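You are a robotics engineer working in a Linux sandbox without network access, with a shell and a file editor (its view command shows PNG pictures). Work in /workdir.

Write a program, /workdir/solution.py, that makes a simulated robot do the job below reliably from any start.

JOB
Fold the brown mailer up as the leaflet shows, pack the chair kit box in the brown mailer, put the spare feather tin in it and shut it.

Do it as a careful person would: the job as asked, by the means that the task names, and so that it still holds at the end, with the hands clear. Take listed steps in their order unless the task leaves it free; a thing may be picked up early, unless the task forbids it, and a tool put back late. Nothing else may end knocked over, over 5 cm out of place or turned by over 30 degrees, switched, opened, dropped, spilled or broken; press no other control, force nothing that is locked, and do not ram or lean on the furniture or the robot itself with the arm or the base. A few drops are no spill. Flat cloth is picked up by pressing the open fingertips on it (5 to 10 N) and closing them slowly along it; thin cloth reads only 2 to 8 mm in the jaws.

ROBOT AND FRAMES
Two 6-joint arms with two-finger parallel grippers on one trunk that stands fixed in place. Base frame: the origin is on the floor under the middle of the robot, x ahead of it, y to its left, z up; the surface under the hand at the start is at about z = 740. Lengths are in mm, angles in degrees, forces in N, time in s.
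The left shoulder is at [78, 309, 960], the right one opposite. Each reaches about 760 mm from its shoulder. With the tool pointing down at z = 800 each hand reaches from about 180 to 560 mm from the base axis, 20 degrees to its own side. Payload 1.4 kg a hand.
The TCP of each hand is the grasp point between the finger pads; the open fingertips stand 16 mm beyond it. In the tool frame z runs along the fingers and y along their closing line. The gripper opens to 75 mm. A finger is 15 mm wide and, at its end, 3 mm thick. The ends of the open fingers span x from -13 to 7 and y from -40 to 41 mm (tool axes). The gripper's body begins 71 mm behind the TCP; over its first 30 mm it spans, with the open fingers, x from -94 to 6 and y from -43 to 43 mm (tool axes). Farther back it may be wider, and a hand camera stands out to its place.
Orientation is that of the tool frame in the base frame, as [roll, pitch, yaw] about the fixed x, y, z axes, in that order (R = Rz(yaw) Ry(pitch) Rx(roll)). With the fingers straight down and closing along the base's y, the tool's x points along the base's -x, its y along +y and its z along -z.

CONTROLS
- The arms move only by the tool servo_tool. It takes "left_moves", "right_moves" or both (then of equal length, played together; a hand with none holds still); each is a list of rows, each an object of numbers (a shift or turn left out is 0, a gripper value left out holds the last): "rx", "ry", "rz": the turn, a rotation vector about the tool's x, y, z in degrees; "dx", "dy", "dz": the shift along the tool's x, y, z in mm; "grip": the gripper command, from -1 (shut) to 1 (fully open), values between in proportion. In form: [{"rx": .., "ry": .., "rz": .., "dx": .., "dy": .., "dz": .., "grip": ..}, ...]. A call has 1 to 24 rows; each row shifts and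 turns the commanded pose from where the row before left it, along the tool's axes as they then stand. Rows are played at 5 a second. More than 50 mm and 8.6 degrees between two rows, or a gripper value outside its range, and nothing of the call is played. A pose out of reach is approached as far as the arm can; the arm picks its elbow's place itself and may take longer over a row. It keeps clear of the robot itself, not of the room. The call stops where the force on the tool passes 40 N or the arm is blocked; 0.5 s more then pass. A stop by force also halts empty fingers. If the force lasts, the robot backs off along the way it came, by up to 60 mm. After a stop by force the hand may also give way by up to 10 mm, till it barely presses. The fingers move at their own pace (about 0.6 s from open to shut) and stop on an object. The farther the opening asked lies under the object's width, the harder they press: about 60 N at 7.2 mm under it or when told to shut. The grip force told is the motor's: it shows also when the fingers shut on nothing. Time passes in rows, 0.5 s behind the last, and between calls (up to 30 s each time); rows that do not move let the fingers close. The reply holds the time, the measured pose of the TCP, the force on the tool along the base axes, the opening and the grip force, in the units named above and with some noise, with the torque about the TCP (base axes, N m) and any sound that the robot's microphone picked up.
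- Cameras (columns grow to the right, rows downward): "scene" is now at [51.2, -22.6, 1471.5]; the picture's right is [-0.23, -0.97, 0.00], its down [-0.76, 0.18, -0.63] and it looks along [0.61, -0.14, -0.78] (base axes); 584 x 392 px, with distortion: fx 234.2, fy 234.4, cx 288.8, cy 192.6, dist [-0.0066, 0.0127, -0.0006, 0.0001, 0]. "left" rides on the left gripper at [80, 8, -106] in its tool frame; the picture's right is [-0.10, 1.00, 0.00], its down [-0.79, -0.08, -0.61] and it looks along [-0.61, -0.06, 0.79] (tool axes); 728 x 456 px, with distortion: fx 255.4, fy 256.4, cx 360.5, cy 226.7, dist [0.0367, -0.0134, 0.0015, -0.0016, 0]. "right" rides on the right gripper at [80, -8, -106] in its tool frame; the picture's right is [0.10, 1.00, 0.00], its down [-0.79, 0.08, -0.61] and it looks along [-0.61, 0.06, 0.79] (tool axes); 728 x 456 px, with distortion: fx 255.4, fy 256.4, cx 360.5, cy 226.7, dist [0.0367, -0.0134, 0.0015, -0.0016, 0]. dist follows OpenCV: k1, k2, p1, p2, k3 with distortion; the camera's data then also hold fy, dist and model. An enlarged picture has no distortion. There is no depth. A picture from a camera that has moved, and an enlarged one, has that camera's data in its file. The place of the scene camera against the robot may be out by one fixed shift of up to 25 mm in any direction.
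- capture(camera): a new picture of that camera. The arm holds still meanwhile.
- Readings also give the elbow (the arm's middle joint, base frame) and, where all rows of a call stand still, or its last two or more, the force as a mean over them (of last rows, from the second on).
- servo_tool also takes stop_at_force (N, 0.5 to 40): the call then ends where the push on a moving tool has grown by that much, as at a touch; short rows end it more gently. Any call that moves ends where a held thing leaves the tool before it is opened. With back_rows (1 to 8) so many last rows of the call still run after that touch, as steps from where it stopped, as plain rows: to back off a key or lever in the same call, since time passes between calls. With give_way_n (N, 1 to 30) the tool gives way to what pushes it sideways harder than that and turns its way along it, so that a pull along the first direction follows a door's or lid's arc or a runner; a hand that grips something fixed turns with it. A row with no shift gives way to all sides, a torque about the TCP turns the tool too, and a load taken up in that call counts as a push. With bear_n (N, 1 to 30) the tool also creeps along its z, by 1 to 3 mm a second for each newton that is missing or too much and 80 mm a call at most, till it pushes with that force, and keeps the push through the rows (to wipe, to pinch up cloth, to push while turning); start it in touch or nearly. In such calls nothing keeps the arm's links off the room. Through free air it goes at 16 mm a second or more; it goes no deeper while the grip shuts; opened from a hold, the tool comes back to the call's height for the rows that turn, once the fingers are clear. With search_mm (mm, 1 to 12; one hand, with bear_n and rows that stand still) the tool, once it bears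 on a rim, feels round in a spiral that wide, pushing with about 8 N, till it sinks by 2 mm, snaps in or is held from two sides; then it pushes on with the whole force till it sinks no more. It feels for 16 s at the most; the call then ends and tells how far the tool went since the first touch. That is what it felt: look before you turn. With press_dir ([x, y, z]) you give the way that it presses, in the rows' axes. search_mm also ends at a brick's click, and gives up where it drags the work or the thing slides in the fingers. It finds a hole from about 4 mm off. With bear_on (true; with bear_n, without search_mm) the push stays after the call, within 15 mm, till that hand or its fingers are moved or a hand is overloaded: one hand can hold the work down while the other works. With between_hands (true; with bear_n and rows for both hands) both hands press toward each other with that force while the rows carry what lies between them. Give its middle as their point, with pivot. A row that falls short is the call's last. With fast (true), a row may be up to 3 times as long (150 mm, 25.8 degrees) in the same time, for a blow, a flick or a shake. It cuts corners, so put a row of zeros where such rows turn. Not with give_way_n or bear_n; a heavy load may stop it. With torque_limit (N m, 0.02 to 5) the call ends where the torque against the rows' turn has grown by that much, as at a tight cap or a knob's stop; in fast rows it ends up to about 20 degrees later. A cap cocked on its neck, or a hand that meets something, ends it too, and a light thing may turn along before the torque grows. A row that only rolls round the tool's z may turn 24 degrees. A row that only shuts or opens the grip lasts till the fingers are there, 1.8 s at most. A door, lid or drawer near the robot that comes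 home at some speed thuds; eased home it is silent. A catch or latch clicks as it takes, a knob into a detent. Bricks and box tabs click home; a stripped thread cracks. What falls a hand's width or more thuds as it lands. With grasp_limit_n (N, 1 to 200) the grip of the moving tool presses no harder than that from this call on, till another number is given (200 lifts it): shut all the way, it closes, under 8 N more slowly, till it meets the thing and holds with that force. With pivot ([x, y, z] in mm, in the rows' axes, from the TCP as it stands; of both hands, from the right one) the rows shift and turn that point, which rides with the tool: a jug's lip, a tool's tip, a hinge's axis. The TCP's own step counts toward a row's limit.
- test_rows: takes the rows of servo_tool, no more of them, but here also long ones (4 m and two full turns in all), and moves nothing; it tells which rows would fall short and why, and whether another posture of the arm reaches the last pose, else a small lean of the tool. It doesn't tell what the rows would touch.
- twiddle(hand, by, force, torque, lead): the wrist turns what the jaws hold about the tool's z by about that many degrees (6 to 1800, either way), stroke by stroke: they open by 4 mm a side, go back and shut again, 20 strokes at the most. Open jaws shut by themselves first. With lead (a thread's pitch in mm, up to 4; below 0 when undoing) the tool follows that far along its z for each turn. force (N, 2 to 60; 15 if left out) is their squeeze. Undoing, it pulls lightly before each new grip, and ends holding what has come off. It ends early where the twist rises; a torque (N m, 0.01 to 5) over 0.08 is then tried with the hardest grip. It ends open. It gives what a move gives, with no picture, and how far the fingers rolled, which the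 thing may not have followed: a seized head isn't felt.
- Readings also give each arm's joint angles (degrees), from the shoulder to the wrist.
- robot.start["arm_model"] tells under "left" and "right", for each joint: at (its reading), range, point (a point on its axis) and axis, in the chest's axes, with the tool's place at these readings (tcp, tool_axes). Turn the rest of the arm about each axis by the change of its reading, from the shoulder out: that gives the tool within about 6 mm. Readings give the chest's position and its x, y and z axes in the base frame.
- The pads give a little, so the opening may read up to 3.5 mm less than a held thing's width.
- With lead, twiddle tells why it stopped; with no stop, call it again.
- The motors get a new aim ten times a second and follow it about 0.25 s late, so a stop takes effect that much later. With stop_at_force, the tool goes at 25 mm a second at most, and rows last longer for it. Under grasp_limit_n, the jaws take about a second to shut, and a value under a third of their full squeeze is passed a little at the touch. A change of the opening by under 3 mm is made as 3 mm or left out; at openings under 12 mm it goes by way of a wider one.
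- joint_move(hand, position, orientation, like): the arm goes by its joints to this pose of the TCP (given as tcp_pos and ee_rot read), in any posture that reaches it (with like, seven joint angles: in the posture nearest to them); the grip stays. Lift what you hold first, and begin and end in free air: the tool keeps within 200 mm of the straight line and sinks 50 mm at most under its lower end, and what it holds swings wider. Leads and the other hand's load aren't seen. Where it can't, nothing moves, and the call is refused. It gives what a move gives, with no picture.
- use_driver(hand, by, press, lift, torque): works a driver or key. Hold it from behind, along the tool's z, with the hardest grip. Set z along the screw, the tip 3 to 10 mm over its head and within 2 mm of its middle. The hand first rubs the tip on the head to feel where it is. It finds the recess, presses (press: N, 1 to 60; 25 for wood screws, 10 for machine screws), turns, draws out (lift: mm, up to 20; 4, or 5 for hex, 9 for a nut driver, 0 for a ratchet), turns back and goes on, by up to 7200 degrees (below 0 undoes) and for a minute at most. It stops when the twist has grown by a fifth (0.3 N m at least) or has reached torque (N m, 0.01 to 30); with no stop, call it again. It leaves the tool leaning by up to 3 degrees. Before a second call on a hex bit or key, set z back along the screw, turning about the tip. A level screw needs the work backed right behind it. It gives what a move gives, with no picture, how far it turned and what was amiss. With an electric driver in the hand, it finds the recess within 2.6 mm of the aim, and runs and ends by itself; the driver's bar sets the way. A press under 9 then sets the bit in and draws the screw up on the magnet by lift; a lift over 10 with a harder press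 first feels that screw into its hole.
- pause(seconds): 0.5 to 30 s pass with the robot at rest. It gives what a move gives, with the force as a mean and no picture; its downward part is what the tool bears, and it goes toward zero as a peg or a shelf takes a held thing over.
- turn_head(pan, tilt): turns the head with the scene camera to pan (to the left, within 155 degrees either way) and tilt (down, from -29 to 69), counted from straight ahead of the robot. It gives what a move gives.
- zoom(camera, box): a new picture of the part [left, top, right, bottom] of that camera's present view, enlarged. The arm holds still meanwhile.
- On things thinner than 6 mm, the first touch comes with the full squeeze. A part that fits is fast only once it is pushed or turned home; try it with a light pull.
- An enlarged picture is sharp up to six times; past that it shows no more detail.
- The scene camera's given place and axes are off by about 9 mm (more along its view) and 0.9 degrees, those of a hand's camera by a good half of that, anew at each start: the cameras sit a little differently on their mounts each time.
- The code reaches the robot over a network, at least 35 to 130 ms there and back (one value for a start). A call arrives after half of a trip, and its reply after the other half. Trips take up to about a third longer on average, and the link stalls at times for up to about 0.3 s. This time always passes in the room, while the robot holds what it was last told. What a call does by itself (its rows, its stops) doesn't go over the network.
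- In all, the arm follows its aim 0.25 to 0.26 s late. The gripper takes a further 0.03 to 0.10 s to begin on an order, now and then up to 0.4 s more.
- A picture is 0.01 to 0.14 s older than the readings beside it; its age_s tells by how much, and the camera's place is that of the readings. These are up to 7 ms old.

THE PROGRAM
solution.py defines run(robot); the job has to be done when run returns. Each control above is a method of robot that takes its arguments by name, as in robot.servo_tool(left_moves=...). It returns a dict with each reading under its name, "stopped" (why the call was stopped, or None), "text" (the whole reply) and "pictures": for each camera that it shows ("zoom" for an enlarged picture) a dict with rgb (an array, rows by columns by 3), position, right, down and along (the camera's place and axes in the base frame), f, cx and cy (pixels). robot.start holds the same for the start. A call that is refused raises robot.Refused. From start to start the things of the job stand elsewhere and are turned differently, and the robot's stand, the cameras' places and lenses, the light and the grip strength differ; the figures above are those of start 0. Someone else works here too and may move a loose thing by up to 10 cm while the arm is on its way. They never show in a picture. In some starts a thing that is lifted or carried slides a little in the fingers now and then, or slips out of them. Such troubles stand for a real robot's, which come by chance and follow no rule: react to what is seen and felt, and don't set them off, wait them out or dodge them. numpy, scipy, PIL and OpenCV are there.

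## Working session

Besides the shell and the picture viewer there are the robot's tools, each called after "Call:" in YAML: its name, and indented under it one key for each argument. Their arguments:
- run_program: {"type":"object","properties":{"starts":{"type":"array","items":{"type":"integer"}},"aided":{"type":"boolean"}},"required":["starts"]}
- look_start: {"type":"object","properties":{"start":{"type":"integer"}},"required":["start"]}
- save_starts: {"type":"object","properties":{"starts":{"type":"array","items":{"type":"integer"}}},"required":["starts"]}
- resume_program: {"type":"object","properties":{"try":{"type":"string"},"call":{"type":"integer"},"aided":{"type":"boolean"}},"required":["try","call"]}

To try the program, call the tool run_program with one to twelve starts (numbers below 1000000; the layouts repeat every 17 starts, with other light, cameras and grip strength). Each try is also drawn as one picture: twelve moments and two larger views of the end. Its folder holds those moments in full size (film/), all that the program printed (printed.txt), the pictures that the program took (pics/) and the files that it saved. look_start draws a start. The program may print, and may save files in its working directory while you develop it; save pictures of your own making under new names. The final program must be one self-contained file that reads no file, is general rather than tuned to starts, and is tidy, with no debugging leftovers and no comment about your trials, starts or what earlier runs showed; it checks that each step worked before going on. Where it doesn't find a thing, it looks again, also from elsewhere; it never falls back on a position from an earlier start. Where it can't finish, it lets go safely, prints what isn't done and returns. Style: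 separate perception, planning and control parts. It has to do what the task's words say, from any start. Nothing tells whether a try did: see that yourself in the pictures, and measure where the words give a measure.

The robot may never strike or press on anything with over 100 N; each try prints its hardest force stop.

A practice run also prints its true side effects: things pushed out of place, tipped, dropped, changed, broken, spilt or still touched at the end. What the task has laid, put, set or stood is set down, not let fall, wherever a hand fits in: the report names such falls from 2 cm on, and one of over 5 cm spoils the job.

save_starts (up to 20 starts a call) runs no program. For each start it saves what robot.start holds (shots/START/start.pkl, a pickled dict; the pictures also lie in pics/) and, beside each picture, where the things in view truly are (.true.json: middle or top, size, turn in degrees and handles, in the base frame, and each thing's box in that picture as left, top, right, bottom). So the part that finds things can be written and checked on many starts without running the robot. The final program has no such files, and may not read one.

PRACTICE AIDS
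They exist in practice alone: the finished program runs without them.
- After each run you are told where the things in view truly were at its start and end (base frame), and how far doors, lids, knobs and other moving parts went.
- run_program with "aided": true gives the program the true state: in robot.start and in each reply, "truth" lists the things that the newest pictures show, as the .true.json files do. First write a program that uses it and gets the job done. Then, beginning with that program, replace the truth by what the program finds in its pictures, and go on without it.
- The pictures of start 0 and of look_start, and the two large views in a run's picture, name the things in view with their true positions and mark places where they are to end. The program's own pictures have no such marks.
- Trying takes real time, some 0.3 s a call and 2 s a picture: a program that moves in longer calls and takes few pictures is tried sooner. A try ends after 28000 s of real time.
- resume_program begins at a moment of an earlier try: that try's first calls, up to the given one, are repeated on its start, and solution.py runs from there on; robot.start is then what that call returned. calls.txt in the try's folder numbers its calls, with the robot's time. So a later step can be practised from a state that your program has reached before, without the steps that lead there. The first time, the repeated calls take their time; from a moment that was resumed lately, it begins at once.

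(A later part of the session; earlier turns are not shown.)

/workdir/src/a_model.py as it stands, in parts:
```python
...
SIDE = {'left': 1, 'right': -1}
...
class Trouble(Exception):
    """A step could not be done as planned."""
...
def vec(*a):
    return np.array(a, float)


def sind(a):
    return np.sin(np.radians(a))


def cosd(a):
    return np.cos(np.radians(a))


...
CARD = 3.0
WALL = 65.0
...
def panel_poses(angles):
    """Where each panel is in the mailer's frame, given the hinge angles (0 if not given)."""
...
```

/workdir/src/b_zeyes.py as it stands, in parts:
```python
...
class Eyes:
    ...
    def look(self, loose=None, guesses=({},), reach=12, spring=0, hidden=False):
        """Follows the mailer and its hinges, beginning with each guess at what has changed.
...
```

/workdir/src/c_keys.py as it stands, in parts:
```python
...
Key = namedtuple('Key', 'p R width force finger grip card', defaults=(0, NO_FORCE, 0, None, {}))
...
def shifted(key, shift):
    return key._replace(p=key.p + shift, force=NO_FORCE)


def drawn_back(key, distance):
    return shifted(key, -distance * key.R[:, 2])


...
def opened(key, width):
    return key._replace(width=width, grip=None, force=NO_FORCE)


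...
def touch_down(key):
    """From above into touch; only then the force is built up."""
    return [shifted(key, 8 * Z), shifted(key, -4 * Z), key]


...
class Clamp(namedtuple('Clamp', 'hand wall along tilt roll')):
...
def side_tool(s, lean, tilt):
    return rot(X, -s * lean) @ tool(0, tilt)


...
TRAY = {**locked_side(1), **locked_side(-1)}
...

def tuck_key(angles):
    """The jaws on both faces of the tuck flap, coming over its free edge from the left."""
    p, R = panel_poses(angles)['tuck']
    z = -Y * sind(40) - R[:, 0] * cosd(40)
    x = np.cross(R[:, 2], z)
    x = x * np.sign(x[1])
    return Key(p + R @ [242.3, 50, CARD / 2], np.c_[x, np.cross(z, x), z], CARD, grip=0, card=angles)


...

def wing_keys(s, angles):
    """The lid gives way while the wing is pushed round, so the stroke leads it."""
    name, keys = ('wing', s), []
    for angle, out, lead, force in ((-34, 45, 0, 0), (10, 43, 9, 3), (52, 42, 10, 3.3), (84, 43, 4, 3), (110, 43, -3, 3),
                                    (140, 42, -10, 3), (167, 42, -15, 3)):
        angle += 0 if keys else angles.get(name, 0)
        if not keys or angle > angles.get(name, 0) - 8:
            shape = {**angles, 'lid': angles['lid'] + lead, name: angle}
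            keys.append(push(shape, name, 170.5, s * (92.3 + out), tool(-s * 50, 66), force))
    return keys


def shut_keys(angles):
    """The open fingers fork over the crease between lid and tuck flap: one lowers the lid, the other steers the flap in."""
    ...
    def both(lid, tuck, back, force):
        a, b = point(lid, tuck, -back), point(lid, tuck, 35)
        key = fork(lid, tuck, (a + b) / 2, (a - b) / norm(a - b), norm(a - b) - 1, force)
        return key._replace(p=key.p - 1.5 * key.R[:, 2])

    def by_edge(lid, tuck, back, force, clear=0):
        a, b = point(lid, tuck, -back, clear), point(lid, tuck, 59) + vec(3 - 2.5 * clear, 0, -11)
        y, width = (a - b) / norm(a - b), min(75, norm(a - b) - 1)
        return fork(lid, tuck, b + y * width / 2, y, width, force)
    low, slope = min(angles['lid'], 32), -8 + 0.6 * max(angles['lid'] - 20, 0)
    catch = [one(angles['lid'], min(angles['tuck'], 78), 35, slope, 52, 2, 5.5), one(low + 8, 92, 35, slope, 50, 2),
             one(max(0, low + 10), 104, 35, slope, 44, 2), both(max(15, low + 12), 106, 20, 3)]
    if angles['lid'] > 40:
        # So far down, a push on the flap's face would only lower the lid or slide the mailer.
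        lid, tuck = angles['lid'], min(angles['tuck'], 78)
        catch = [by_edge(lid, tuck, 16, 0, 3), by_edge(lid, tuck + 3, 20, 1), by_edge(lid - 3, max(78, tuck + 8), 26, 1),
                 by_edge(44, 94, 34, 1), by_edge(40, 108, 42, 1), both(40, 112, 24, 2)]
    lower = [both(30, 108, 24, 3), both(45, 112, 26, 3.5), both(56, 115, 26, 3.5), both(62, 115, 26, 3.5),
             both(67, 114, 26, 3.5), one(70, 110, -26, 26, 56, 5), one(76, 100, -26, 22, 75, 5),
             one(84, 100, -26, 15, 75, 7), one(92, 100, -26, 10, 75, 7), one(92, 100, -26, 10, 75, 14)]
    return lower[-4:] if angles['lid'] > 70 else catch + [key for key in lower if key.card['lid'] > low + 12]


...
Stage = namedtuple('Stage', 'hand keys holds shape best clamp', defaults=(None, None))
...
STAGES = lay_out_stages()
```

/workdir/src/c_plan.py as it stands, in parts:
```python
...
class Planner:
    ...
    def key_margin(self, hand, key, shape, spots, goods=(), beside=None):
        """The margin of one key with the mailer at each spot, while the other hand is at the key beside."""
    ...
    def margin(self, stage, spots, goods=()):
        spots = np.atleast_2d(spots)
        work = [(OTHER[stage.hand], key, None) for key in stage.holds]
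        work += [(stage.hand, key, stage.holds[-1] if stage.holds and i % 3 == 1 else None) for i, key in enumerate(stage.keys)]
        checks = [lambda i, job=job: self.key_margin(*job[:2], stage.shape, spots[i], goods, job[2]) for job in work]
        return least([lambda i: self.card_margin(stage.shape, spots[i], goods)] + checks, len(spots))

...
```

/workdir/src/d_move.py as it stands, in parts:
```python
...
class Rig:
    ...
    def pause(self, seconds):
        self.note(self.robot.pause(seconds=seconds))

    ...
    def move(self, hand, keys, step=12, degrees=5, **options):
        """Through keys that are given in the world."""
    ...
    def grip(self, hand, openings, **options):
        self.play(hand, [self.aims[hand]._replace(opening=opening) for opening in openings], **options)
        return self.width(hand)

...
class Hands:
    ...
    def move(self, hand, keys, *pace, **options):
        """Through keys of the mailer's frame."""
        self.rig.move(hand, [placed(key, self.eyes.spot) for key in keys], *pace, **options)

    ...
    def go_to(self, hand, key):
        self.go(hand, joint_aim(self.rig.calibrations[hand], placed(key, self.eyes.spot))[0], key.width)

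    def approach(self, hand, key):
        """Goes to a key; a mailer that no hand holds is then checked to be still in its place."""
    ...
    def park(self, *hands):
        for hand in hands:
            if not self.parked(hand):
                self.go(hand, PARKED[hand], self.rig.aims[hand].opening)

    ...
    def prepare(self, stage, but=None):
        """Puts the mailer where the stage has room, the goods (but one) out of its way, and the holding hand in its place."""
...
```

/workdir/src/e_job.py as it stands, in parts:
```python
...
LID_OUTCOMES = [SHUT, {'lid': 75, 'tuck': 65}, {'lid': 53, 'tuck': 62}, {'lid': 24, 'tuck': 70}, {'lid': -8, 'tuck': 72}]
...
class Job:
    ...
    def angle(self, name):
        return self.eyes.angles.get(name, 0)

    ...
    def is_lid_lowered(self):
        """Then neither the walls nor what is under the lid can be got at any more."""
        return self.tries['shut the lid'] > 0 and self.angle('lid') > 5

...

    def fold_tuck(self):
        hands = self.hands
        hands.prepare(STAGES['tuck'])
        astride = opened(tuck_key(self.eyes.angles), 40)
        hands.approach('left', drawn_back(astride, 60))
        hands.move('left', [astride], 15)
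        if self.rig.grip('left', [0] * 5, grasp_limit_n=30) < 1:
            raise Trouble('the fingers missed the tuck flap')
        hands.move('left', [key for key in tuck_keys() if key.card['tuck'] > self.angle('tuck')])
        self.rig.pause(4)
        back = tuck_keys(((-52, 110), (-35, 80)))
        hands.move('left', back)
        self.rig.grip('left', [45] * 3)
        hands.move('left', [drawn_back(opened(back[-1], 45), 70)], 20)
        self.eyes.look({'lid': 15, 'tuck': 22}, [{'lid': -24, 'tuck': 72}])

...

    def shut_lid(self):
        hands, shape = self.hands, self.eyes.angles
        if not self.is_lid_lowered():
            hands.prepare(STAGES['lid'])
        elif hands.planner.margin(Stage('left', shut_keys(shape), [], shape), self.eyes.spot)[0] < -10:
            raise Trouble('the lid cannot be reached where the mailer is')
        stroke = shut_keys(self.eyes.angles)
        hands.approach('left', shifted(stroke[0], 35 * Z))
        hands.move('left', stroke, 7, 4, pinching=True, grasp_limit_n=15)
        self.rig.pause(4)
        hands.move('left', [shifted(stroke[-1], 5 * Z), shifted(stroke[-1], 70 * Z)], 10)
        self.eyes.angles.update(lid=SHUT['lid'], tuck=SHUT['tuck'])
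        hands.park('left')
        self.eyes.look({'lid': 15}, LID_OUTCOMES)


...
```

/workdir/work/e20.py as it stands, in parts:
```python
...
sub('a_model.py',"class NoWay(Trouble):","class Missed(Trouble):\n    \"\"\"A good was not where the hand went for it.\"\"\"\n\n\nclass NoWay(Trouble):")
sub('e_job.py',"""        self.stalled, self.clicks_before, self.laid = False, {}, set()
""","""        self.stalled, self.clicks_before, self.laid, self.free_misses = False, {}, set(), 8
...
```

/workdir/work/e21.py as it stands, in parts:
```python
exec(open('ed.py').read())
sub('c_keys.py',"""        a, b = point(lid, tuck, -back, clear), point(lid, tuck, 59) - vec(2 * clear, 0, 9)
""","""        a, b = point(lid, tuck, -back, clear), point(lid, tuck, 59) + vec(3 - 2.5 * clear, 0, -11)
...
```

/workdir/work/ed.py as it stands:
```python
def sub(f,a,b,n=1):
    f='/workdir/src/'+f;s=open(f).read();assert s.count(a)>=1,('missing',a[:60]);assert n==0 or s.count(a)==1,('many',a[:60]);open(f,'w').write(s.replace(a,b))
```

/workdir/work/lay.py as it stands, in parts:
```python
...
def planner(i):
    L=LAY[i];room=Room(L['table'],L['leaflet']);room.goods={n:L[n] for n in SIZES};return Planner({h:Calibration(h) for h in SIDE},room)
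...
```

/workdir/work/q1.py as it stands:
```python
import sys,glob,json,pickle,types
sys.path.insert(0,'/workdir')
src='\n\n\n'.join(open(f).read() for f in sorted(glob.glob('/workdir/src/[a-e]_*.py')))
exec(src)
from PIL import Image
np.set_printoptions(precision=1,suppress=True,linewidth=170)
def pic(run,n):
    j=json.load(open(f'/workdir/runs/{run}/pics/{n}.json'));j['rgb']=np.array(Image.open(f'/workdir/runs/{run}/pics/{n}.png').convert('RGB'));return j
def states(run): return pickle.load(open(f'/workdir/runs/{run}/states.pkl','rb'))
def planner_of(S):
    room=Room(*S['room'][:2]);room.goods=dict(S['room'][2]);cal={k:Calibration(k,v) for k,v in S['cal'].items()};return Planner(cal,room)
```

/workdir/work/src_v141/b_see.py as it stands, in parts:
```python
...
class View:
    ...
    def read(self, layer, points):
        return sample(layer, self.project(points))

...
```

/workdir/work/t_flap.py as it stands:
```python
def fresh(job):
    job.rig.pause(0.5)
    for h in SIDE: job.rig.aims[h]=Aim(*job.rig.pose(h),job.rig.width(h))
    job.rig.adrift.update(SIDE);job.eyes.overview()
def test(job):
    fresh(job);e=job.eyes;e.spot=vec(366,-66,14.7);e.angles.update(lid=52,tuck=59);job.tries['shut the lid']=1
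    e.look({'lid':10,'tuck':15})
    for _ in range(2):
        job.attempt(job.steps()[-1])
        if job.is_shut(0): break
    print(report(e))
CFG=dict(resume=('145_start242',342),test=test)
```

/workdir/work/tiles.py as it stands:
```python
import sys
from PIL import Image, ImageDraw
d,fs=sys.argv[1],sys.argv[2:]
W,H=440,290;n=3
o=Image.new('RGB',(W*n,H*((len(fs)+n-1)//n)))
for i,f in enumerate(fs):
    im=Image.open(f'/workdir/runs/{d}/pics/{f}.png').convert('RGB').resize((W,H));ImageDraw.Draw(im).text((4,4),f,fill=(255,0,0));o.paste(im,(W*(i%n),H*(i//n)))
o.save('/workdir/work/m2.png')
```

```bash
cd /workdir; sed -n 1,215p src/a_model.py | sed -n 30,215p; sed -n 1,147p src/z_dev.py | grep -n "def \|CFG" 
```

```text
class Trouble(Exception):
    """A step could not be done as planned."""


class TooNear(Trouble):
    """The robot would not go where it was told, because of its own body."""


class Missed(Trouble):
    """A good was not where the hand went for it."""


class NoWay(Trouble):
    """A good cannot be carried from where it lies to where it should go."""


def vec(*a):
    return np.array(a, float)


def sind(a):
    return np.sin(np.radians(a))


def cosd(a):
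    return np.cos(np.radians(a))


def norm(v):
    return np.linalg.norm(v, axis=-1)


def wrap(a, period=360):
    return (a + period / 2) % period - period / 2


def rot(axis, deg):
    """Rotation about a unit axis; deg may be an array."""
    K = np.array([[0, -axis[2], axis[1]], [axis[2], 0, -axis[0]], [-axis[1], axis[0], 0]], float)
    a = np.radians(deg)[..., None, None]
    return np.eye(3) + np.sin(a) * K + (1 - np.cos(a)) * (K @ K)


def from_rvec(v):
    return Rotation.from_rotvec(np.radians(v)).as_matrix()


def rvec(R):
    return np.degrees(Rotation.from_matrix(R).as_rotvec())


def turn(R, v):
    return (R @ np.asarray(v)[..., None])[..., 0]


def tr(R):
    return np.swapaxes(R, -1, -2)


def chain(a, b):
    return a[0] + turn(a[1], b[0]), a[1] @ b[1]


def inverse(a):
    return -turn(tr(a[1]), a[0]), tr(a[1])


def apply(pose, points):
    return points @ tr(pose[1]) + pose[0][..., None, :]


def on_table(spot):
    """The pose of a spot (x, y, yaw) on the table, or of an array of them."""
    spot = np.asarray(spot, float)
    return spot * [1, 1, 0] + TABLE_Z * Z, rot(Z, spot[..., 2])


def apart(a, b):
    """How far spots are from each other, a degree counting as three millimetres."""
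    return norm((a - b) * [1, 1, 3])


def mesh(*axes):
    return np.stack(np.meshgrid(*axes, indexing='ij'), -1).reshape(-1, len(axes)).astype(float)


def between(a, b, t):
    return a[0] + (b[0] - a[0]) * t, a[1] @ from_rvec(rvec(a[1].T @ b[1]) * t)


def steps_needed(a, b, step, degrees):
    return max(1, int(np.ceil(max(norm(b[0] - a[0]) / step, norm(rvec(a[1].T @ b[1])) / degrees))))


def box_gap(points, half):
    """Signed distance from a box about the origin."""
    d = np.abs(points) - half
    return norm(np.maximum(d, 0)) + np.minimum(d.max(-1), 0)


def tool(azimuth, tilt, roll=0):
    """Fingers pointing down and leaning by tilt towards the azimuth; at roll 0 the camera trails."""
    return rot(Z, azimuth) @ rot(Y, 180 - tilt) @ rot(Z, roll)


# ---------------------------------------------------------------- arms

TIP = vec(0.5, 0, 16)
JOINT_RANGE = np.array([[-148, 173], [-88, 118], [26, 168], [-88, 88], [2, 178], [-118, 118]], float)
JOINT_STIFFNESS = vec(85, 70, 75, 18, 19, 20)
FLANGE = vec(44, 0, 166.3)
TOOL_AXES = np.array([[0, 0, 1], [0, 1, 0], [-1, 0, 0]], float)
PLATE = mesh(range(60, 161, 20), range(-420, 421, 20), [856])
UPPER_ARM, FOREARM = 264, np.hypot(245, 60)
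Posture = namedtuple('Posture', 'p R joints axes')


def shoulder(hand):
    return vec(60, 300 * SIDE[hand], 960)


def forward(hand, q):
    """The tool's pose and the joints' places and axes; q may be an array of joint vectors."""
    s = SIDE[hand]
    R1 = rot(Z, -s * q[..., 0])
    R2, R3 = R1 @ rot(Y, q[..., 1]), R1 @ rot(Y, q[..., 1] + q[..., 2] - 90)
    R4 = R3 @ rot(Y, q[..., 3])
    R5 = R4 @ rot(Z, s * (q[..., 4] - 90))
    R = R5 @ rot(X, -s * q[..., 5]) @ TOOL_AXES
    p2 = shoulder(hand) + R1 @ [20, 0, 0]
    p3 = p2 + R2 @ [0, 0, UPPER_ARM]
    p4 = p3 + R3 @ [245, 0, 60]
    p5 = p4 + R4 @ [74, 0, 0]
    pitch = R1[..., 1]
    return Posture(p5 + R @ FLANGE, R, np.stack([p2 - R1 @ [20, 0, 0], p2, p3, p4, p5, p5], -2),
                   np.stack([-s * R1[..., 2], pitch, pitch, pitch, s * R4[..., 2], -s * R5[..., 0]], -2))


def solve(hand, pose):
    """Joint angles for a pose; beyond reach the arm is stretched, which JOINT_RANGE rules out."""
    s, (p, R) = SIDE[hand], pose
    w = p - R @ FLANGE - shoulder(hand)
    pan = np.degrees(np.arctan2(w[..., 1], w[..., 0]))
    z = turn(rot(Z, -pan), R[..., 2])
    yaw = np.degrees(np.arcsin(np.clip(z[..., 1], -1, 1)))
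    dip = np.degrees(np.arctan2(-z[..., 2], z[..., 0]))
    out, up = np.hypot(w[..., 0], w[..., 1]) - 20 - 74 * cosd(dip), w[..., 2] + 74 * sind(dip)
    d = np.hypot(out, up)
    inner = np.degrees(np.arccos(np.clip((UPPER_ARM ** 2 + FOREARM ** 2 - d * d) / (2 * UPPER_ARM * FOREARM), -1, 1)))
    lift = np.degrees(np.arccos(np.clip((UPPER_ARM ** 2 + d * d - FOREARM ** 2) / (2 * UPPER_ARM * d), -1, 1)))
    q2 = np.degrees(np.arctan2(out, up)) - lift
    q3 = 180 - inner + np.degrees(np.arctan2(60, 245))
    roll = tr(rot(Z, pan) @ rot(Y, dip) @ rot(Z, yaw)) @ R @ TOOL_AXES.T
    q6 = -s * np.degrees(np.arctan2(roll[..., 2, 1], roll[..., 1, 1]))
    return np.stack([-s * pan, q2, q3, wrap(dip - q2 - q3 + 90), 90 + s * yaw, q6], -1)


def joint_margin(q):
    return np.minimum(q - JOINT_RANGE[:, 0], JOINT_RANGE[:, 1] - q).min(-1)


def levers(posture, point):
    """How a point of the tool moves with each joint, in metres per radian."""
    return np.cross(posture.axes, point[..., None, :] - posture.joints) / 1000


def gravity_torque(posture):
    J, torque = posture.joints, 0
    links = [(1.47, (J[..., 1, :] + J[..., 2, :]) / 2), (0.98, (J[..., 2, :] + J[..., 3, :]) / 2),
             (0.47, (J[..., 3, :] + J[..., 4, :]) / 2), (0.4, J[..., 4, :]), (0.7, posture.p + posture.R @ [-40, 0, -85])]
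    for last, (mass, centre) in enumerate(links, 1):
        torque = torque - 9.81 * mass * levers(posture, centre)[..., 2] * (np.arange(6) <= last)
    return torque


def pressing(hand, q, contact, force):
    """The joint aim at which the soft arm, held at q, pushes with that force at the tool's point."""
    posture = forward(hand, q)
    return q + np.degrees(turn(levers(posture, posture.p + posture.R @ contact), force) / JOINT_STIFFNESS)


class Calibration:
    """Where a hand and its camera truly are at given joint readings."""
    # Joint offsets, sag per N m, play, the camera's mount (shift, turn) and the arm's base (shift, turn).
    USUAL = np.array([[0] * 6, [0, .06, .06, .4, .3, .05], [0] * 6, [0] * 6, [0] * 6], float)
7:def pname(n):
11:def short(n): return n[:2] if isinstance(n,str) else 'rl'[n[1]>0]+''.join(w[0] for w in n[0].split())
12:def tidy(s): return re.sub(r'\[ ','[',re.sub(r'\.(?=[ \]])','',re.sub(' +',' ',s)))
14:def say(*a):
17:    def __init__(s,robot): s.r=robot;s.start=robot.start;s.Refused=robot.Refused
18:    def __getattr__(s,name):
19:        def call(**k):
34:def truth_spot(name='brown mailer'):
40:def truth_angles(): return {pname(t['name']):t['now'] for t in DEV['truth'] or [] if 'now' in t}
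41:def report(eyes):
48:def track_mailer(*a):
55:def look(s,*a,**k):
61:def survey(s,*a):
69:def shift_world(s,d):
74:def spot_good(view,name,*a,**k):
78:def fit_calibration(h,S):
81:def sighting(s,h):
86:def play(s,hand,aims,*a,**k):
95:    def _wrap(f,n):
96:        def g(s,*a): say('  ',n,DEV['n'],*[tuple(x) if isinstance(x,tuple) else x for x in a]);return f(s,*a)
100:def place_blank(s):
104:def transfer(s,*a):
109:def plain(job,index):
114:def restore(robot,S):
121:def run(robot):
123:    if CFG.get('resume'):
124:        name,call=CFG['resume'];S=pickle.load(open(glob.glob('/workdir/runs/%s*/states.pkl'%name)[0],'rb'))[call];DEV['n']=call;job=restore(robot,S);index=S['index']
128:    def save(i): DEV['states'][DEV['n']]=plain(job,i);pickle.dump(DEV['states'],open('states.pkl','wb'))
129:    def attempt(st):
131:        if i>=CFG.get('until',99): raise SystemExit('until')
132:        def action():
138:                if fails>CFG.get('fails',99): raise SystemExit('trouble %s'%e)
143:        if CFG.get('test'): return CFG['test'](job)
```

```bash
cd /workdir/work; grep -n "wing" ../src/a_model.py | head; cat > q_end.py <<'E'
exec(open('q1.py').read())
S=states('145_start242')[342];P=planner_of(S)
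base={**S['angles']} if 'angles' in S else {**TRAY}
print({k:round(v) for k,v in base.items()})
def key(lid,tuck,slant,sg,along=42,v=76):
    a={**base,'lid':lid,'tuck':tuck}
    p,R=panel_poses(a)['tuck']
    z=-Y*sind(slant)-R[:,0]*cosd(slant)
    x=np.cross(R[:,2],z);x=x*np.sign(x[1] if slant<90 else -x@R[:,0])*sg
    return Key(p+R@[216.3+along,v,CARD/2],np.c_[x,np.cross(z,x),z],CARD,grip=0,card={'lid':lid,'tuck':tuck})
spots=np.array([[366,-66,14.7],[342,-54,17],[330,-40,22],[385,-66,14]])
for slant in (40,55,70,85,100,115):
  for sg in (1,-1):
    out=[]
    for lid,tuck,back in ((52,58,50),(52,58,0),(30,70,0),(5,85,0),(-20,100,0),(-40,110,0)):
        k=drawn_back(key(lid,tuck,slant,sg),back)
        out.append(P.key_margin('left',k,base,spots).round().astype(int))
    print(slant,sg,*out)
for lean in (30,45,60):
  for u in (-30,-10,20):
    k=Key(vec(u,-101,WALL+5),side_tool(-1,lean,15),0,-12*Z)
    print(lean,u,P.key_margin('right',k,{**base,'lid':52,'tuck':58},spots).round())
E
python q_end.py
```

```text
326:    wing = [(120.4, 92.3), (120.4, 100), (124.7, 110.6), (130.4, 119.5), (137.6, 128.1), (147.8, 137.4), (161.7, 147.7),
332:                ('inner', inner, ('top', s), 175.2), ('wing', wing, 'lid', 92.3)):
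350:    + PANELS['wing', 1].outline[1:] + [(216.3, 92.3)] + PANELS['tuck'].outline[:6]
378:    wings = {('wing', s): reach if angles.get(('wing', s), 0) < 90 else reach / 3 for s in (1, -1)}
380:    return {**wings, **dict.fromkeys(names, reach), **lid}
{'front': 90, 'back': 89, 'lid': -22, ('back ear', 1): 90, ('back ear', -1): 90, 'tuck': 68, ('front ear', 1): 90, ('wing', 1): 101, ('front ear', -1): 90, ('wing', -1): 101, ('outer', -1): 90, ('top', -1): 90, ('inner', -1): 90, ('outer', 1): 90, ('top', 1): 90, ('inner', 1): 90}
40 1 [-66 -66 -73 -66] [-60 -60 -61 -55] [-45 -46 -49 -44] [-6 -8 -8 -4] [16 14 13 17] [25 19 15 28]
40 -1 [-75 -82 -95 -71] [-61 -68 -73 -57] [-42 -50 -54 -39] [-17 -23 -28 -13] [ 6  1 -3  9] [17 11  5 18]
55 1 [-64 -68 -68 -62] [-53 -58 -61 -48] [-36 -40 -41 -36] [-14 -19 -21 -12] [ 5  1 -1  8] [19 12  7 22]
55 -1 [-74 -83 -87 -69] [-69 -72 -72 -52] [-39 -49 -56 -34] [-16 -25 -33 -12] [  2  -5 -12   6] [15  9  2 19]
70 1 [-69 -75 -75 -65] [-66 -66 -68 -65] [-38 -45 -48 -34] [-18 -26 -31 -15] [ -2  -8 -14   2] [10  4 -2 13]
70 -1 [-63 -76 -86 -56] [-45 -55 -64 -40] [-29 -39 -49 -25] [-11 -20 -29  -7] [  2  -5 -13   6] [12  5 -4 16]
85 1 [-63 -75 -82 -63] [-61 -60 -60 -46] [-33 -43 -51 -29] [-17 -26 -34 -13] [ -5 -13 -21  -2] [  1  -6 -13   5]
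85 -1 [-39 -52 -67 -33] [-28 -38 -48 -23] [-16 -24 -34 -12] [ -4 -12 -20   0] [  4  -3 -11   8] [ 8  1 -7 12]
100 1 [-38 -53 -70 -30] [-30 -41 -51 -25] [-21 -31 -41 -16] [-12 -20 -29  -8] [-10 -17 -24  -7] [-13 -19 -25  -9]
100 -1 [ -6 -16 -44   0] [ -5 -13 -33   0] [  0  -7 -16   4] [  3  -4 -11   6] [  1  -6 -12   4] [ -4 -10 -16  -3]
115 1 [-37 -27 -16 -47] [-14 -10 -24 -18] [  3  -6 -19   1] [-12 -17 -23 -10] [-45 -45 -41 -49] [-59 -61 -58 -59]
115 -1 [ 8  9 -3  7] [14 17 -3 13] [ 9 12  8  8] [ 2 -2 -6  3] [-33 -34 -31 -37] [-54 -48 -46 -64]
30 -30 [42. 39. 41. 47.]
30 -10 [48. 44. 46. 52.]
30 20 [55. 52. 54. 56.]
45 -30 [40. 40. 39. 40.]
45 -10 [40. 40. 39. 40.]
45 20 [40. 40. 40. 40.]
60 -30 [25. 25. 25. 25.]
60 -10 [25. 25. 25. 25.]
60 20 [25. 25. 25. 25.]
```

```bash
cd /workdir/work; sed -n 318,335p ../src/a_model.py; cat > q_end2.py <<'E'
exec(open('q_end.py').read().split('for slant in')[0])
for slant in (108,112,116,122):
    out=[]
    for lid,tuck,back in ((55,55,50),(52,58,0),(30,72,0),(10,85,0),(-5,95,0),(-12,100,0),(20,75,55)):
        k=drawn_back(key(lid,tuck,slant,-1),back)
        out.append(P.key_margin('left',k,base,spots).round().astype(int))
    print(slant,*out)
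E
python q_end2.py; cat ed.py
```

```text
        'base': Panel(strip(51.5, -103.3, 103.3), None, None, None),
        'front': Panel(mirrored([(-116.4, 100), (-51.5, 100)]), 'base', vec(-51.5, 0, 1.5), Y),
        'back': Panel(mirrored([(51.5, 100), (116.5, 100)]), 'base', vec(51.5, 0, 1.5), -Y),
        'lid': Panel(mirrored([(116.5, 92.3), (216.3, 92.3)]), 'back', vec(116.5, 0, 1.5), -Y),
        'tuck': Panel(mirrored([(216.3, 87.2), (251.8, 87.2), (260.8, 85.4), (268.5, 80.4), (273.5, 72.8), (275.3, 63.9)]),
                      'lid', vec(216.3, 0, 1.5), -Y)}
    ear = [(54.9, 100), (114.5, 100), (113, 121.7), (98.3, 146.8), (59.1, 146.8), (54.9, 141)]
    inner = [(-48.5, 175.2), (48.5, 175.2), (45.7, 237.2), (10, 237.2), (8.2, 240.5), (-8.2, 240.5), (-10, 237.2), (-45.7, 237.2)]
    wing = [(120.4, 92.3), (120.4, 100), (124.7, 110.6), (130.4, 119.5), (137.6, 128.1), (147.8, 137.4), (161.7, 147.7),
            (190.1, 147.7), (209.4, 92.3)]
    for s in (1, -1):
        for name, outline, parent, hinge in (
                ('front ear', [(-u, v) for u, v in ear], 'front', 100), ('back ear', ear, 'back', 100),
                ('outer', strip(52.8, 103.3, 168.4), 'base', 103.3), ('top', strip(48.5, 168.4, 175.2), ('outer', s), 168.4),
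                ('inner', inner, ('top', s), 175.2), ('wing', wing, 'lid', 92.3)):
            panels[name, s] = Panel([(u, s * v) for u, v in outline], parent, vec(0, s * hinge, 1.5), s * X)
    return panels

{'front': 90, 'back': 89, 'lid': -22, ('back ear', 1): 90, ('back ear', -1): 90, 'tuck': 68, ('front ear', 1): 90, ('wing', 1): 101, ('front ear', -1): 90, ('wing', -1): 101, ('outer', -1): 90, ('top', -1): 90, ('inner', -1): 90, ('outer', 1): 90, ('top', 1): 90, ('inner', 1): 90}
108 [ 12   6 -26  11] [ 13   4 -18  18] [15  7 -2 14] [12  5 -2 11] [ 7  1 -5  9] [ 4 -1 -7  7] [ 6  2 -7  4]
112 [ 10  11 -14   8] [ 17  15 -10  15] [12 15  5 11] [ 9 10  2  7] [ 6  1 -4  6] [ 0 -4 -8  2] [2 3 1 1]
116 [ 8  9 -3  7] [14 16 -1 12] [ 9 11 14  7] [5 7 7 4] [ 0 -2 -5 -2] [-13 -13 -11 -19] [ -1   0   3 -17]
122 [ 8  8 10  8] [10 12 13  9] [ 5  6 10  4] [ 0  2  5 -8] [-81 -51 -14 -81] [-78 -71 -34 -74] [-38 -25   0 -47]
def sub(f,a,b,n=1):
    f='/workdir/src/'+f;s=open(f).read();assert s.count(a)>=1,('missing',a[:60]);assert n==0 or s.count(a)==1,('many',a[:60]);open(f,'w').write(s.replace(a,b))
```

```bash
cd /workdir/work; cat > e1.py <<'E'
exec(open('ed.py').read())
s=open('../src/c_keys.py').read()
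a=s.index("\n    def by_edge(");b=s.index("    low, slope = min(angles['lid'], 32)")
s=s[:a]+s[b:]
a=s.index("    if angles['lid'] > 40:");b=s.index("    lower = [both(30, 108")
s=s[:a]+s[b:]
open('../src/c_keys.py','w').write(s)
sub('c_keys.py','''def tuck_key(angles):
    """The jaws on both faces of the tuck flap, coming over its free edge from the left."""
    p, R = panel_poses(angles)['tuck']
    z = -Y * sind(40) - R[:, 0] * cosd(40)
''','''def tuck_key(angles, slant=40, along=26, v=50):
    """The jaws on both faces of the tuck flap, coming from the left: over its free edge, or more slanted, over its end."""
    p, R = panel_poses(angles)['tuck']
    z = -Y * sind(slant) - R[:, 0] * cosd(slant)
''')
sub('c_keys.py','R @ [242.3, 50, CARD / 2]','R @ [216.3 + along, v, CARD / 2]')
sub('c_keys.py','''def wing_keys(s, angles):''','''STEADYING = Key(vec(-20, -97, WALL + 4), side_tool(-1, 45, 15), 0, -8 * Z)


def reopen_keys(angles):
    """By the end of its flap the lid is drawn upright, and then let forward again to where it will rest."""
    rows = (angles['lid'], angles['tuck']), (30, 76), (10, 90), (-8, 100), (18, 78)
    return [tuck_key({**TRAY, 'lid': lid, 'tuck': tuck}, 112, 36, 64) for lid, tuck in rows]


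def wing_keys(s, angles):''')
sub('e_job.py','''    def fold_tuck(self):
        hands = self.hands
        hands.prepare(STAGES['tuck'])
        astride = opened(tuck_key(self.eyes.angles), 40)
        hands.approach('left', drawn_back(astride, 60))
        hands.move('left', [astride], 15)
        if self.rig.grip('left', [0] * 5, grasp_limit_n=30) < 1:
            raise Trouble('the fingers missed the tuck flap')
''','''    def take_flap(self, astride):
        self.hands.approach('left', drawn_back(astride, 60))
        self.hands.move('left', [astride], 15)
        if self.rig.grip('left', [0] * 5, grasp_limit_n=30) < 1:
            raise Trouble('the fingers missed the tuck flap')

    def fold_tuck(self):
        hands = self.hands
        hands.prepare(STAGES['tuck'])
        self.take_flap(opened(tuck_key(self.eyes.angles), 40))
''')
sub('e_job.py','''    def shut_lid(self):
        hands, shape = self.hands, self.eyes.angles
        if not self.is_lid_lowered():
            hands.prepare(STAGES['lid'])
        elif hands.planner.margin(Stage('left', shut_keys(shape), [], shape), self.eyes.spot)[0] < -10:
            raise Trouble('the lid cannot be reached where the mailer is')
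        stroke = shut_keys(self.eyes.angles)
''','''    def check_reach(self, keys):
        """With the lid lowered, no hand can take hold of the mailer to move it."""
        if self.hands.planner.margin(Stage('left', keys, [], self.eyes.angles), self.eyes.spot)[0] < -12:
            raise Trouble('the lid cannot be reached where the mailer is')

    def reopen_lid(self):
        """A lid that stands half way down is too low for its flap to be swung in. The right hand keeps the mailer level."""
        hands, (start, *stroke, end) = self.hands, reopen_keys(self.eyes.angles)
        self.check_reach([start, *stroke])
        hands.go_to('right', shifted(drawn_back(STEADYING, 25), 10 * Z))
        self.take_flap(opened(start, 34))
        hands.move('right', touch_down(STEADYING), 8)
        hands.move('left', [start, *stroke], 9)
        self.rig.pause(6)
        hands.move('left', [stroke[-1], end], 9)
        self.rig.grip('left', [30] * 3)
        hands.move('left', [drawn_back(opened(end, 30), 60)], 15)
        hands.move('right', [shifted(STEADYING, 5 * Z), shifted(drawn_back(STEADYING, 50), 10 * Z)])
        self.eyes.angles.update(lid=end.card['lid'], tuck=end.card['tuck'])
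        hands.park(*SIDE)
        self.eyes.look({'lid': 15, 'tuck': 15}, LID_OUTCOMES)

    def shut_lid(self):
        hands = self.hands
        if 40 < self.angle('lid') <= 70:
            self.reopen_lid()
        if self.is_lid_lowered():
            self.check_reach(shut_keys(self.eyes.angles))
        else:
            hands.prepare(STAGES['lid'])
        stroke = shut_keys(self.eyes.angles)
''')
E
python e1.py; cd ..; diff work/src_v141/c_keys.py src/c_keys.py; ./build.sh "$(sed 's/range(2)/range(1)/' work/t_flap.py)"
```

```text
290,291c290,291
< def tuck_key(angles):
<     """The jaws on both faces of the tuck flap, coming over its free edge from the left."""
---
> def tuck_key(angles, slant=40, along=26, v=50):
>     """The jaws on both faces of the tuck flap, coming from the left: over its free edge, or more slanted, over its end."""
293c293
<     z = -Y * sind(40) - R[:, 0] * cosd(40)
---
>     z = -Y * sind(slant) - R[:, 0] * cosd(slant)
296c296
<     return Key(p + R @ [242.3, 50, CARD / 2], np.c_[x, np.cross(z, x), z], CARD, grip=0, card=angles)
---
>     return Key(p + R @ [216.3 + along, v, CARD / 2], np.c_[x, np.cross(z, x), z], CARD, grip=0, card=angles)
300a301,309
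> 
> 
> STEADYING = Key(vec(-20, -97, WALL + 4), side_tool(-1, 45, 15), 0, -8 * Z)
> 
> 
> def reopen_keys(angles):
>     """By the end of its flap the lid is drawn upright, and then let forward again to where it will rest."""
>     rows = (angles['lid'], angles['tuck']), (30, 76), (10, 90), (-8, 100), (18, 78)
>     return [tuck_key({**TRAY, 'lid': lid, 'tuck': tuck}, 112, 36, 64) for lid, tuck in rows]
```

Call:
resume_program:
  try: "144_start242"
  call: 342
  aided: true

```text
start 242: the program ran to its end; ended at 878 s after 30 calls; force stops 0; side effects: none; picture: runs/148_start242/film.png
truly, at the start (base frame, mm): brown mailer middle [349.0, -184.0, 741.0], turned -112.0 degrees; chair kit box middle [295.0, 55.0, 751.0], turned 150.0 degrees; brown mailer inside top [353.0, -185.0, 743.0], turned -112.0 degrees; spare feather tin middle [256.0, 201.0, 749.0], turned 142.0 degrees; brown mailer front wall middle [272.0, -153.0, 741.0], turned to 0.0 degrees (shut 90.0, open 0.0); brown mailer left front ear middle [318.0, -39.0, 741.0], turned to -0.0 degrees (shut 90.0, open 0.0); brown mailer right front ear middle [227.0, -267.0, 741.0], turned to -0.0 degrees (shut 90.0, open 0.0); brown mailer right outer wall middle [299.0, -310.0, 741.0], turned to -0.0 degrees (shut 90.0, open 0.0); brown mailer back wall middle [428.0, -215.0, 741.0], turned to -0.0 degrees (shut 90.0, open 0.0); brown mailer left outer wall middle [400.0, -57.0, 741.0], turned to -0.0 degrees (shut 90.0, open 0.0); brown mailer left wall top middle [413.0, -24.0, 741.0], turned to -0.0 degrees (shut 90.0, open 0.0); brown mailer right wall top middle [286.0, -343.0, 741.0], turned to -0.0 degrees (shut 90.0, open 0.0); brown mailer left inner wall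 middle [426.0, 8.0, 741.0], turned to -0.0 degrees (shut 90.0, open 0.0); brown mailer right back ear middle [381.0, -328.0, 741.0], turned to 0.0 degrees (shut 90.0, open 0.0); brown mailer left back ear middle [471.0, -100.0, 741.0], turned to 0.0 degrees (shut 90.0, open 0.0); brown mailer right inner wall middle [273.0, -376.0, 741.0], turned to -0.0 degrees (shut 90.0, open 0.0)
truly, at the end (base frame, mm): brown mailer middle [393.0, -78.0, 741.0], turned -77.0 degrees; spare feather tin middle [369.0, -20.0, 752.0], turned -177.0 degrees; brown mailer right wall top middle [416.0, -176.0, 807.0], turned to 89.9 degrees (shut 90.0, open 0.0); brown mailer right outer wall middle [417.0, -179.0, 774.0], turned to 89.6 degrees (shut 90.0, open 0.0)
truly, parts that move: brown mailer front wall turns from 90 (shut) to 0 (open) degrees: 0 at the start, 0 to 91.2 on the way, 90.8 at the end; brown mailer left front ear turns from 90 (shut) to 0 (open) degrees: -0 at the start, -0 to 89.5 on the way, 89.5 at the end; brown mailer right front ear turns from 90 (shut) to 0 (open) degrees: -0 at the start, -0 to -0 on the way, -0 at the end; brown mailer right outer wall turns from 90 (shut) to 0 (open) degrees: -0 at the start, -0 to 89.7 on the way, 89.6 at the end; brown mailer back wall turns from 90 (shut) to 0 (open) degrees: -0 at the start, -0 to 91.2 on the way, 91.2 at the end; brown mailer left outer wall turns from 90 (shut) to 0 (open) degrees: -0 at the start, -0 to 89.6 on the way, 89.6 at the end; brown mailer left wall top turns from 90 (shut) to 0 (open) degrees: -0 at the start, -0 to 92.8 on the way, 92.5 at the end; brown mailer right wall top turns from 90 (shut) to 0 (open) degrees: -0 at the start, -0 to 90 on the way, 89.9 at the end
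15 [394. -84.  14.] e[-0.1 -2.1  0.1] fr90? ba89? li72? tu88? lfe90? lbe90? lo90? lt90? li90? lw101? rfe90? rbe90? ro90 rt90 ri90? rw101?
```

```bash
cd /workdir; cat runs/148_start242/printed.txt | tail -30; cat runs/148_start242/dev.txt | cut -c1-260 | tail -50; ls runs/148_start242/pics | tail
```

```text
15 [394. -84.  14.] e[-0.1 -2.1  0.1] fr90? ba89? li72? tu88? lfe90? lbe90? lo90? lt90? li90? lw101? rfe90? rbe90? ro90 rt90 ri90? rw101?
 look 345 0.32:82 [366 -66 15] e[-0.5 -1.2 -0 ] fr90? ba89? li55? tu58? lfe90? lbe90? lo90? lt90? li90? lw101? rfe90? rbe90? ro90? rt90 ri90? rw101?
STEP 15 shut the lid call 345 t=803.0 real 2 {'kit': array([-3.5, -25.7, -90.8]), 'tin': array([-3.5, 53.3, -34.1])}
 anchor 346 right [0.2 -0.1 0.1] None
  347 reopen_lid r 10 tip [-27 -115 96] lead [1 1 0] 0.3 F [-4 2 1] w 0.0
 anchor 348 left [0.2 0.4 -0.1] None
  349 approach l 17 tip [-41 120 121] lead [1 -1 -1] 0.5 F [-1 0 -2] w 34.5
  350 take_flap l 3 tip [-62 67 115] lead [1 -3 -3] 0.2 F [-1 2 1] w 34.5
  351 take_flap l 5 tip [-61 66 115] lead [-0 -2 -4] 0.2 F [-0 -0 2] w 2.0
  352 reopen_lid r 7 tip [-22 -99 62] lead [-11 -3 -13] 2.9 F [1 -1 5] w 0.0
  353 reopen_lid l 15 tip [21 65 164] lead [11 -1 0] 2.9 F [-4 1 1] w 2.0
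  355 reopen_lid l 7 tip [-12 66 156] lead [-0 -2 2] 0.7 F [5 -2 -4] w 2.0
  356 reopen_lid l 3 tip [-13 67 157] lead [1 -3 2] 1.0 F [1 0 0] w 30.0
  357 reopen_lid l 3 tip [10 119 158] lead [0 0 2] 0.4 F [-1 -2 -3] w 30.0
  358 reopen_lid r 7 tip [-35 -131 110] lead [2 -0 3] 0.7 F [1 1 -3] w 0.0
  359 park l 19 tip [-3 624 248] lead [0 -0 1] 0.5 F [3 1 1] w 30.0
  360 park r 10 tip [-252 -400 241] lead [0 1 3] 0.5 F [2 -1 -0] w 0.0
 look 361 0.28:88/0.25:66/0.37:102/0.40:116/0.36:83 [380 -83 14] e[0.5 -1.3 -0.2] fr90? ba89? li32? tu71? lfe90? lbe90? lo90? lt90? li90? lw101? rfe90? rbe90? ro90 rt90 ri90 rw101?
  362 approach l 20 tip [-7 3 189] lead [-2 -3 -3] 0.5 F [-3 3 -1] w 52.0
 MOVED 363 chair kit box [380 -102 754] [15 3 0]
 MOVED 363 spare feather tin [358 -22 752] [14 5 0]
  364 shut_lid l 46 tip [-47 9 64] lead [-33 45 -65] 13.4 F [-5 7 19] w 74.8
 MOVED 366 chair kit box [395 -99 754] [-2 -4 0]
 MOVED 366 spare feather tin [372 -17 752] [-3 -3 0]
  366 shut_lid l 14 tip [-56 2 128] lead [-2 -2 4] 0.6 F [-1 0 -1] w 74.5
  367 park l 20 tip [-24 645 248] lead [-2 -2 1] 0.4 F [-2 -3 -4] w 74.5
 look 372 0.28:77/0.26:71/0.27:76/-0.06:-17/-0.14:-55/0.15:47/0.27:75/0.24:61/0.25:73/0.22:53/-0.15:-55/0.16:49/0.26:72/0.25:67/0.25:72/0.22:51/-0.14:-55 [394 -84 14] e[-0.1 -2.1 0.1] fr90? ba89? li72? tu88? lfe90? lbe90? lo90? lt90? li90? lw101? rfe90? rbe90?
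421_zoom.json
421_zoom.png
422_scene.json
422_scene.png
423_zoom.json
423_zoom.png
424_scene.json
424_scene.png
425_zoom.json
425_zoom.png
```

View /workdir/runs/148_start242/film.png

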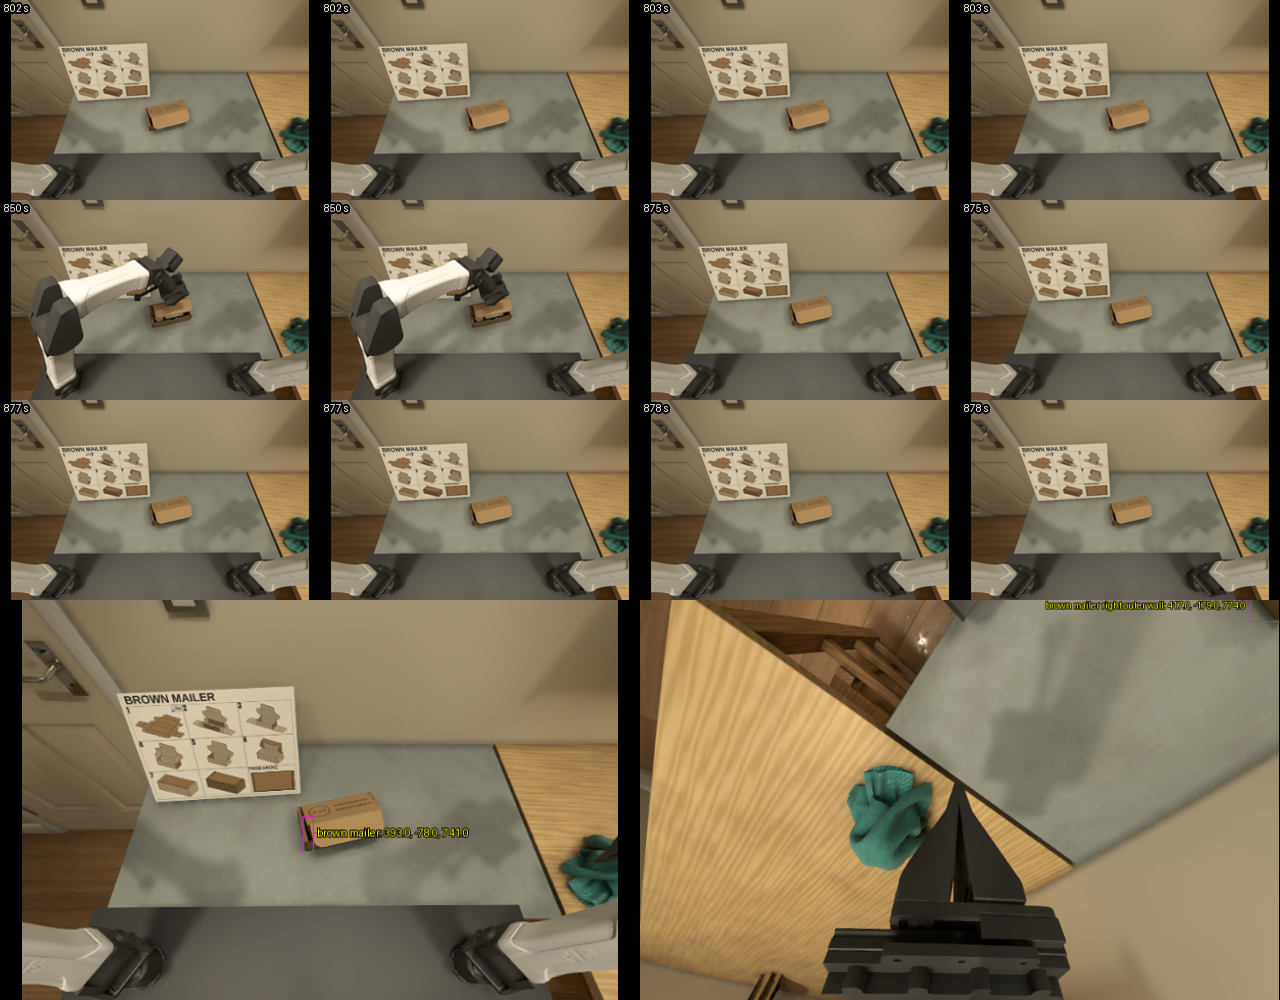

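```bash
cd /workdir; ls runs/148_start242/pics | grep png | tr '\n' ' '; python work/tiles.py 148_start242 $(ls runs/148_start242/pics | grep zoom.png | sed 's/.png//' | tail -6 | tr '\n' ' '); sed -n 360,436p src/a_model.py | head -40; sed -n 60,101p src/b_zeyes.py
```

```text
394_zoom.png 396_scene.png 397_zoom.png 413_zoom.png 421_zoom.png 422_scene.png 423_zoom.png 424_scene.png 425_zoom.png 
def is_locked(angles, s):
    return angles.get(('outer', s), 0) > 82 and angles.get(('top', s), 0) + angles.get(('inner', s), 0) > 160


def settled(angles):
    """Hinge angles as seen, put right where a finished side wall leaves them no play."""
    return {**angles, **{name: angle for s in (1, -1) if is_locked(angles, s) for name, angle in locked_side(s).items()}}


def springy(angles, reach):
    """The hinges that a touch may have moved, each with this reach."""
    if angles.get('back', 0) < 3:
        return {'front': reach}
    open_sides = [s for s in (1, -1) if not is_locked(angles, s)]
    names = [*product(('front ear', 'back ear'), open_sides)] + ['front', 'back'] * (len(open_sides) == 2)
    names += [(part, s) for s in open_sides for part in SIDE_PARTS if angles.get(('outer', s), 0) > 15]
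    creased = angles.get('tuck', 0) > 10 or abs(angles.get('lid', 0)) > 8
    wings = {('wing', s): reach if angles.get(('wing', s), 0) < 90 else reach / 3 for s in (1, -1)}
    lid = dict.fromkeys(('lid', 'tuck'), reach if creased else reach / 5)
    return {**wings, **dict.fromkeys(names, reach), **lid}


def panel_poses(angles):
    """Where each panel is in the mailer's frame, given the hinge angles (0 if not given)."""
    poses = {'base': (np.zeros(3), np.eye(3))}
    for name, panel in PANELS.items():
        if panel.parent:
            R = rot(panel.axis, angles.get(name, 0))
            poses[name] = chain(poses[panel.parent], (panel.hinge - R @ panel.hinge, R))
    return poses


def on_panel(angles, name, u, v, depth=1.5):
    """A point of the blank when folded (depth 0 is the outer face), and the way its inner face looks."""
    p, R = panel_poses(angles)[name]
    return p + R @ [u, v, depth], R[:, 2]


def stacked(poses):
            raise Trouble('the kit box or the tin was not found')

    def shift_world(self, shift):
        room, move = self.room, (shift, np.eye(3))
        self.fix, self.wide.pose, self.spot = chain(move, self.fix), chain(move, self.wide.pose), self.spot + shift
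        room.table, room.leaflet = room.table + shift[:2], room.leaflet + shift
        room.goods = {name: spot + shift for name, spot in room.goods.items()}

    def sighting(self, hand):
        """Where the flat blank shows a hand's camera to be."""
        view, q = self.hand_view(hand)
        found, fit = spot_blank(view.balance(TABLE_MIDDLE), self.spot)
        if fit < 0.16:
            raise Trouble('the blank is not in view')
        view.pose = chain(chain(on_table(self.spot), inverse(on_table(found))), view.pose)
        return Sighting(q, self.mounts[hand], *camera_from_blank(view, self.spot))

    def look(self, loose=None, guesses=({},), reach=12, spring=0, hidden=False):
        """Follows the mailer and its hinges, beginning with each guess at what has changed.

        Loose tells how far single hinges may be off, spring how far all that a touch can move. A poor fit at the old
        place counts only if the mailer is mostly hidden by an arm, or is not found anywhere else.
        """
        def slack(shape):
            usual = {name: degrees for name, degrees in springy(shape, spring or 8).items() if spring or name in ('back', 'lid')}
            return {**usual, **(loose or {})}
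        evidence = partial(Evidence, hiding=self.rig.in_sight(), table_corner=self.room.table)
        shapes, tracks = [{**self.angles, **guess} for guess in guesses], []
        for search in (None, (110, 20), (280, 60)):
            spot = track_mailer(evidence(self.overview()), self.spot, shapes[0], {}, search).spot if search else self.spot
            picture = evidence(self.close_up(apply(on_table(spot), np.vstack([card_points(shape) for shape in shapes]))))
            tracks.append(max((track_mailer(picture, spot, shape, slack(shape), (reach, 2 + reach / 6)) for shape in shapes),
                              key=lambda track: track.score))
            if tracks[-1].fit > GOOD_FIT or hidden and tracks[0].fit > POOR_FIT:
                break
        best = tracks[-1] if tracks[-1].fit > GOOD_FIT else tracks[0]
        if best.fit <= POOR_FIT:
            raise Trouble('the mailer does not look as expected')
        self.spot, self.angles = best.spot, settled(best.angles)

    def in_mailer(self, spot):
        return (spot - self.spot) @ rot(Z, self.spot[2])
```

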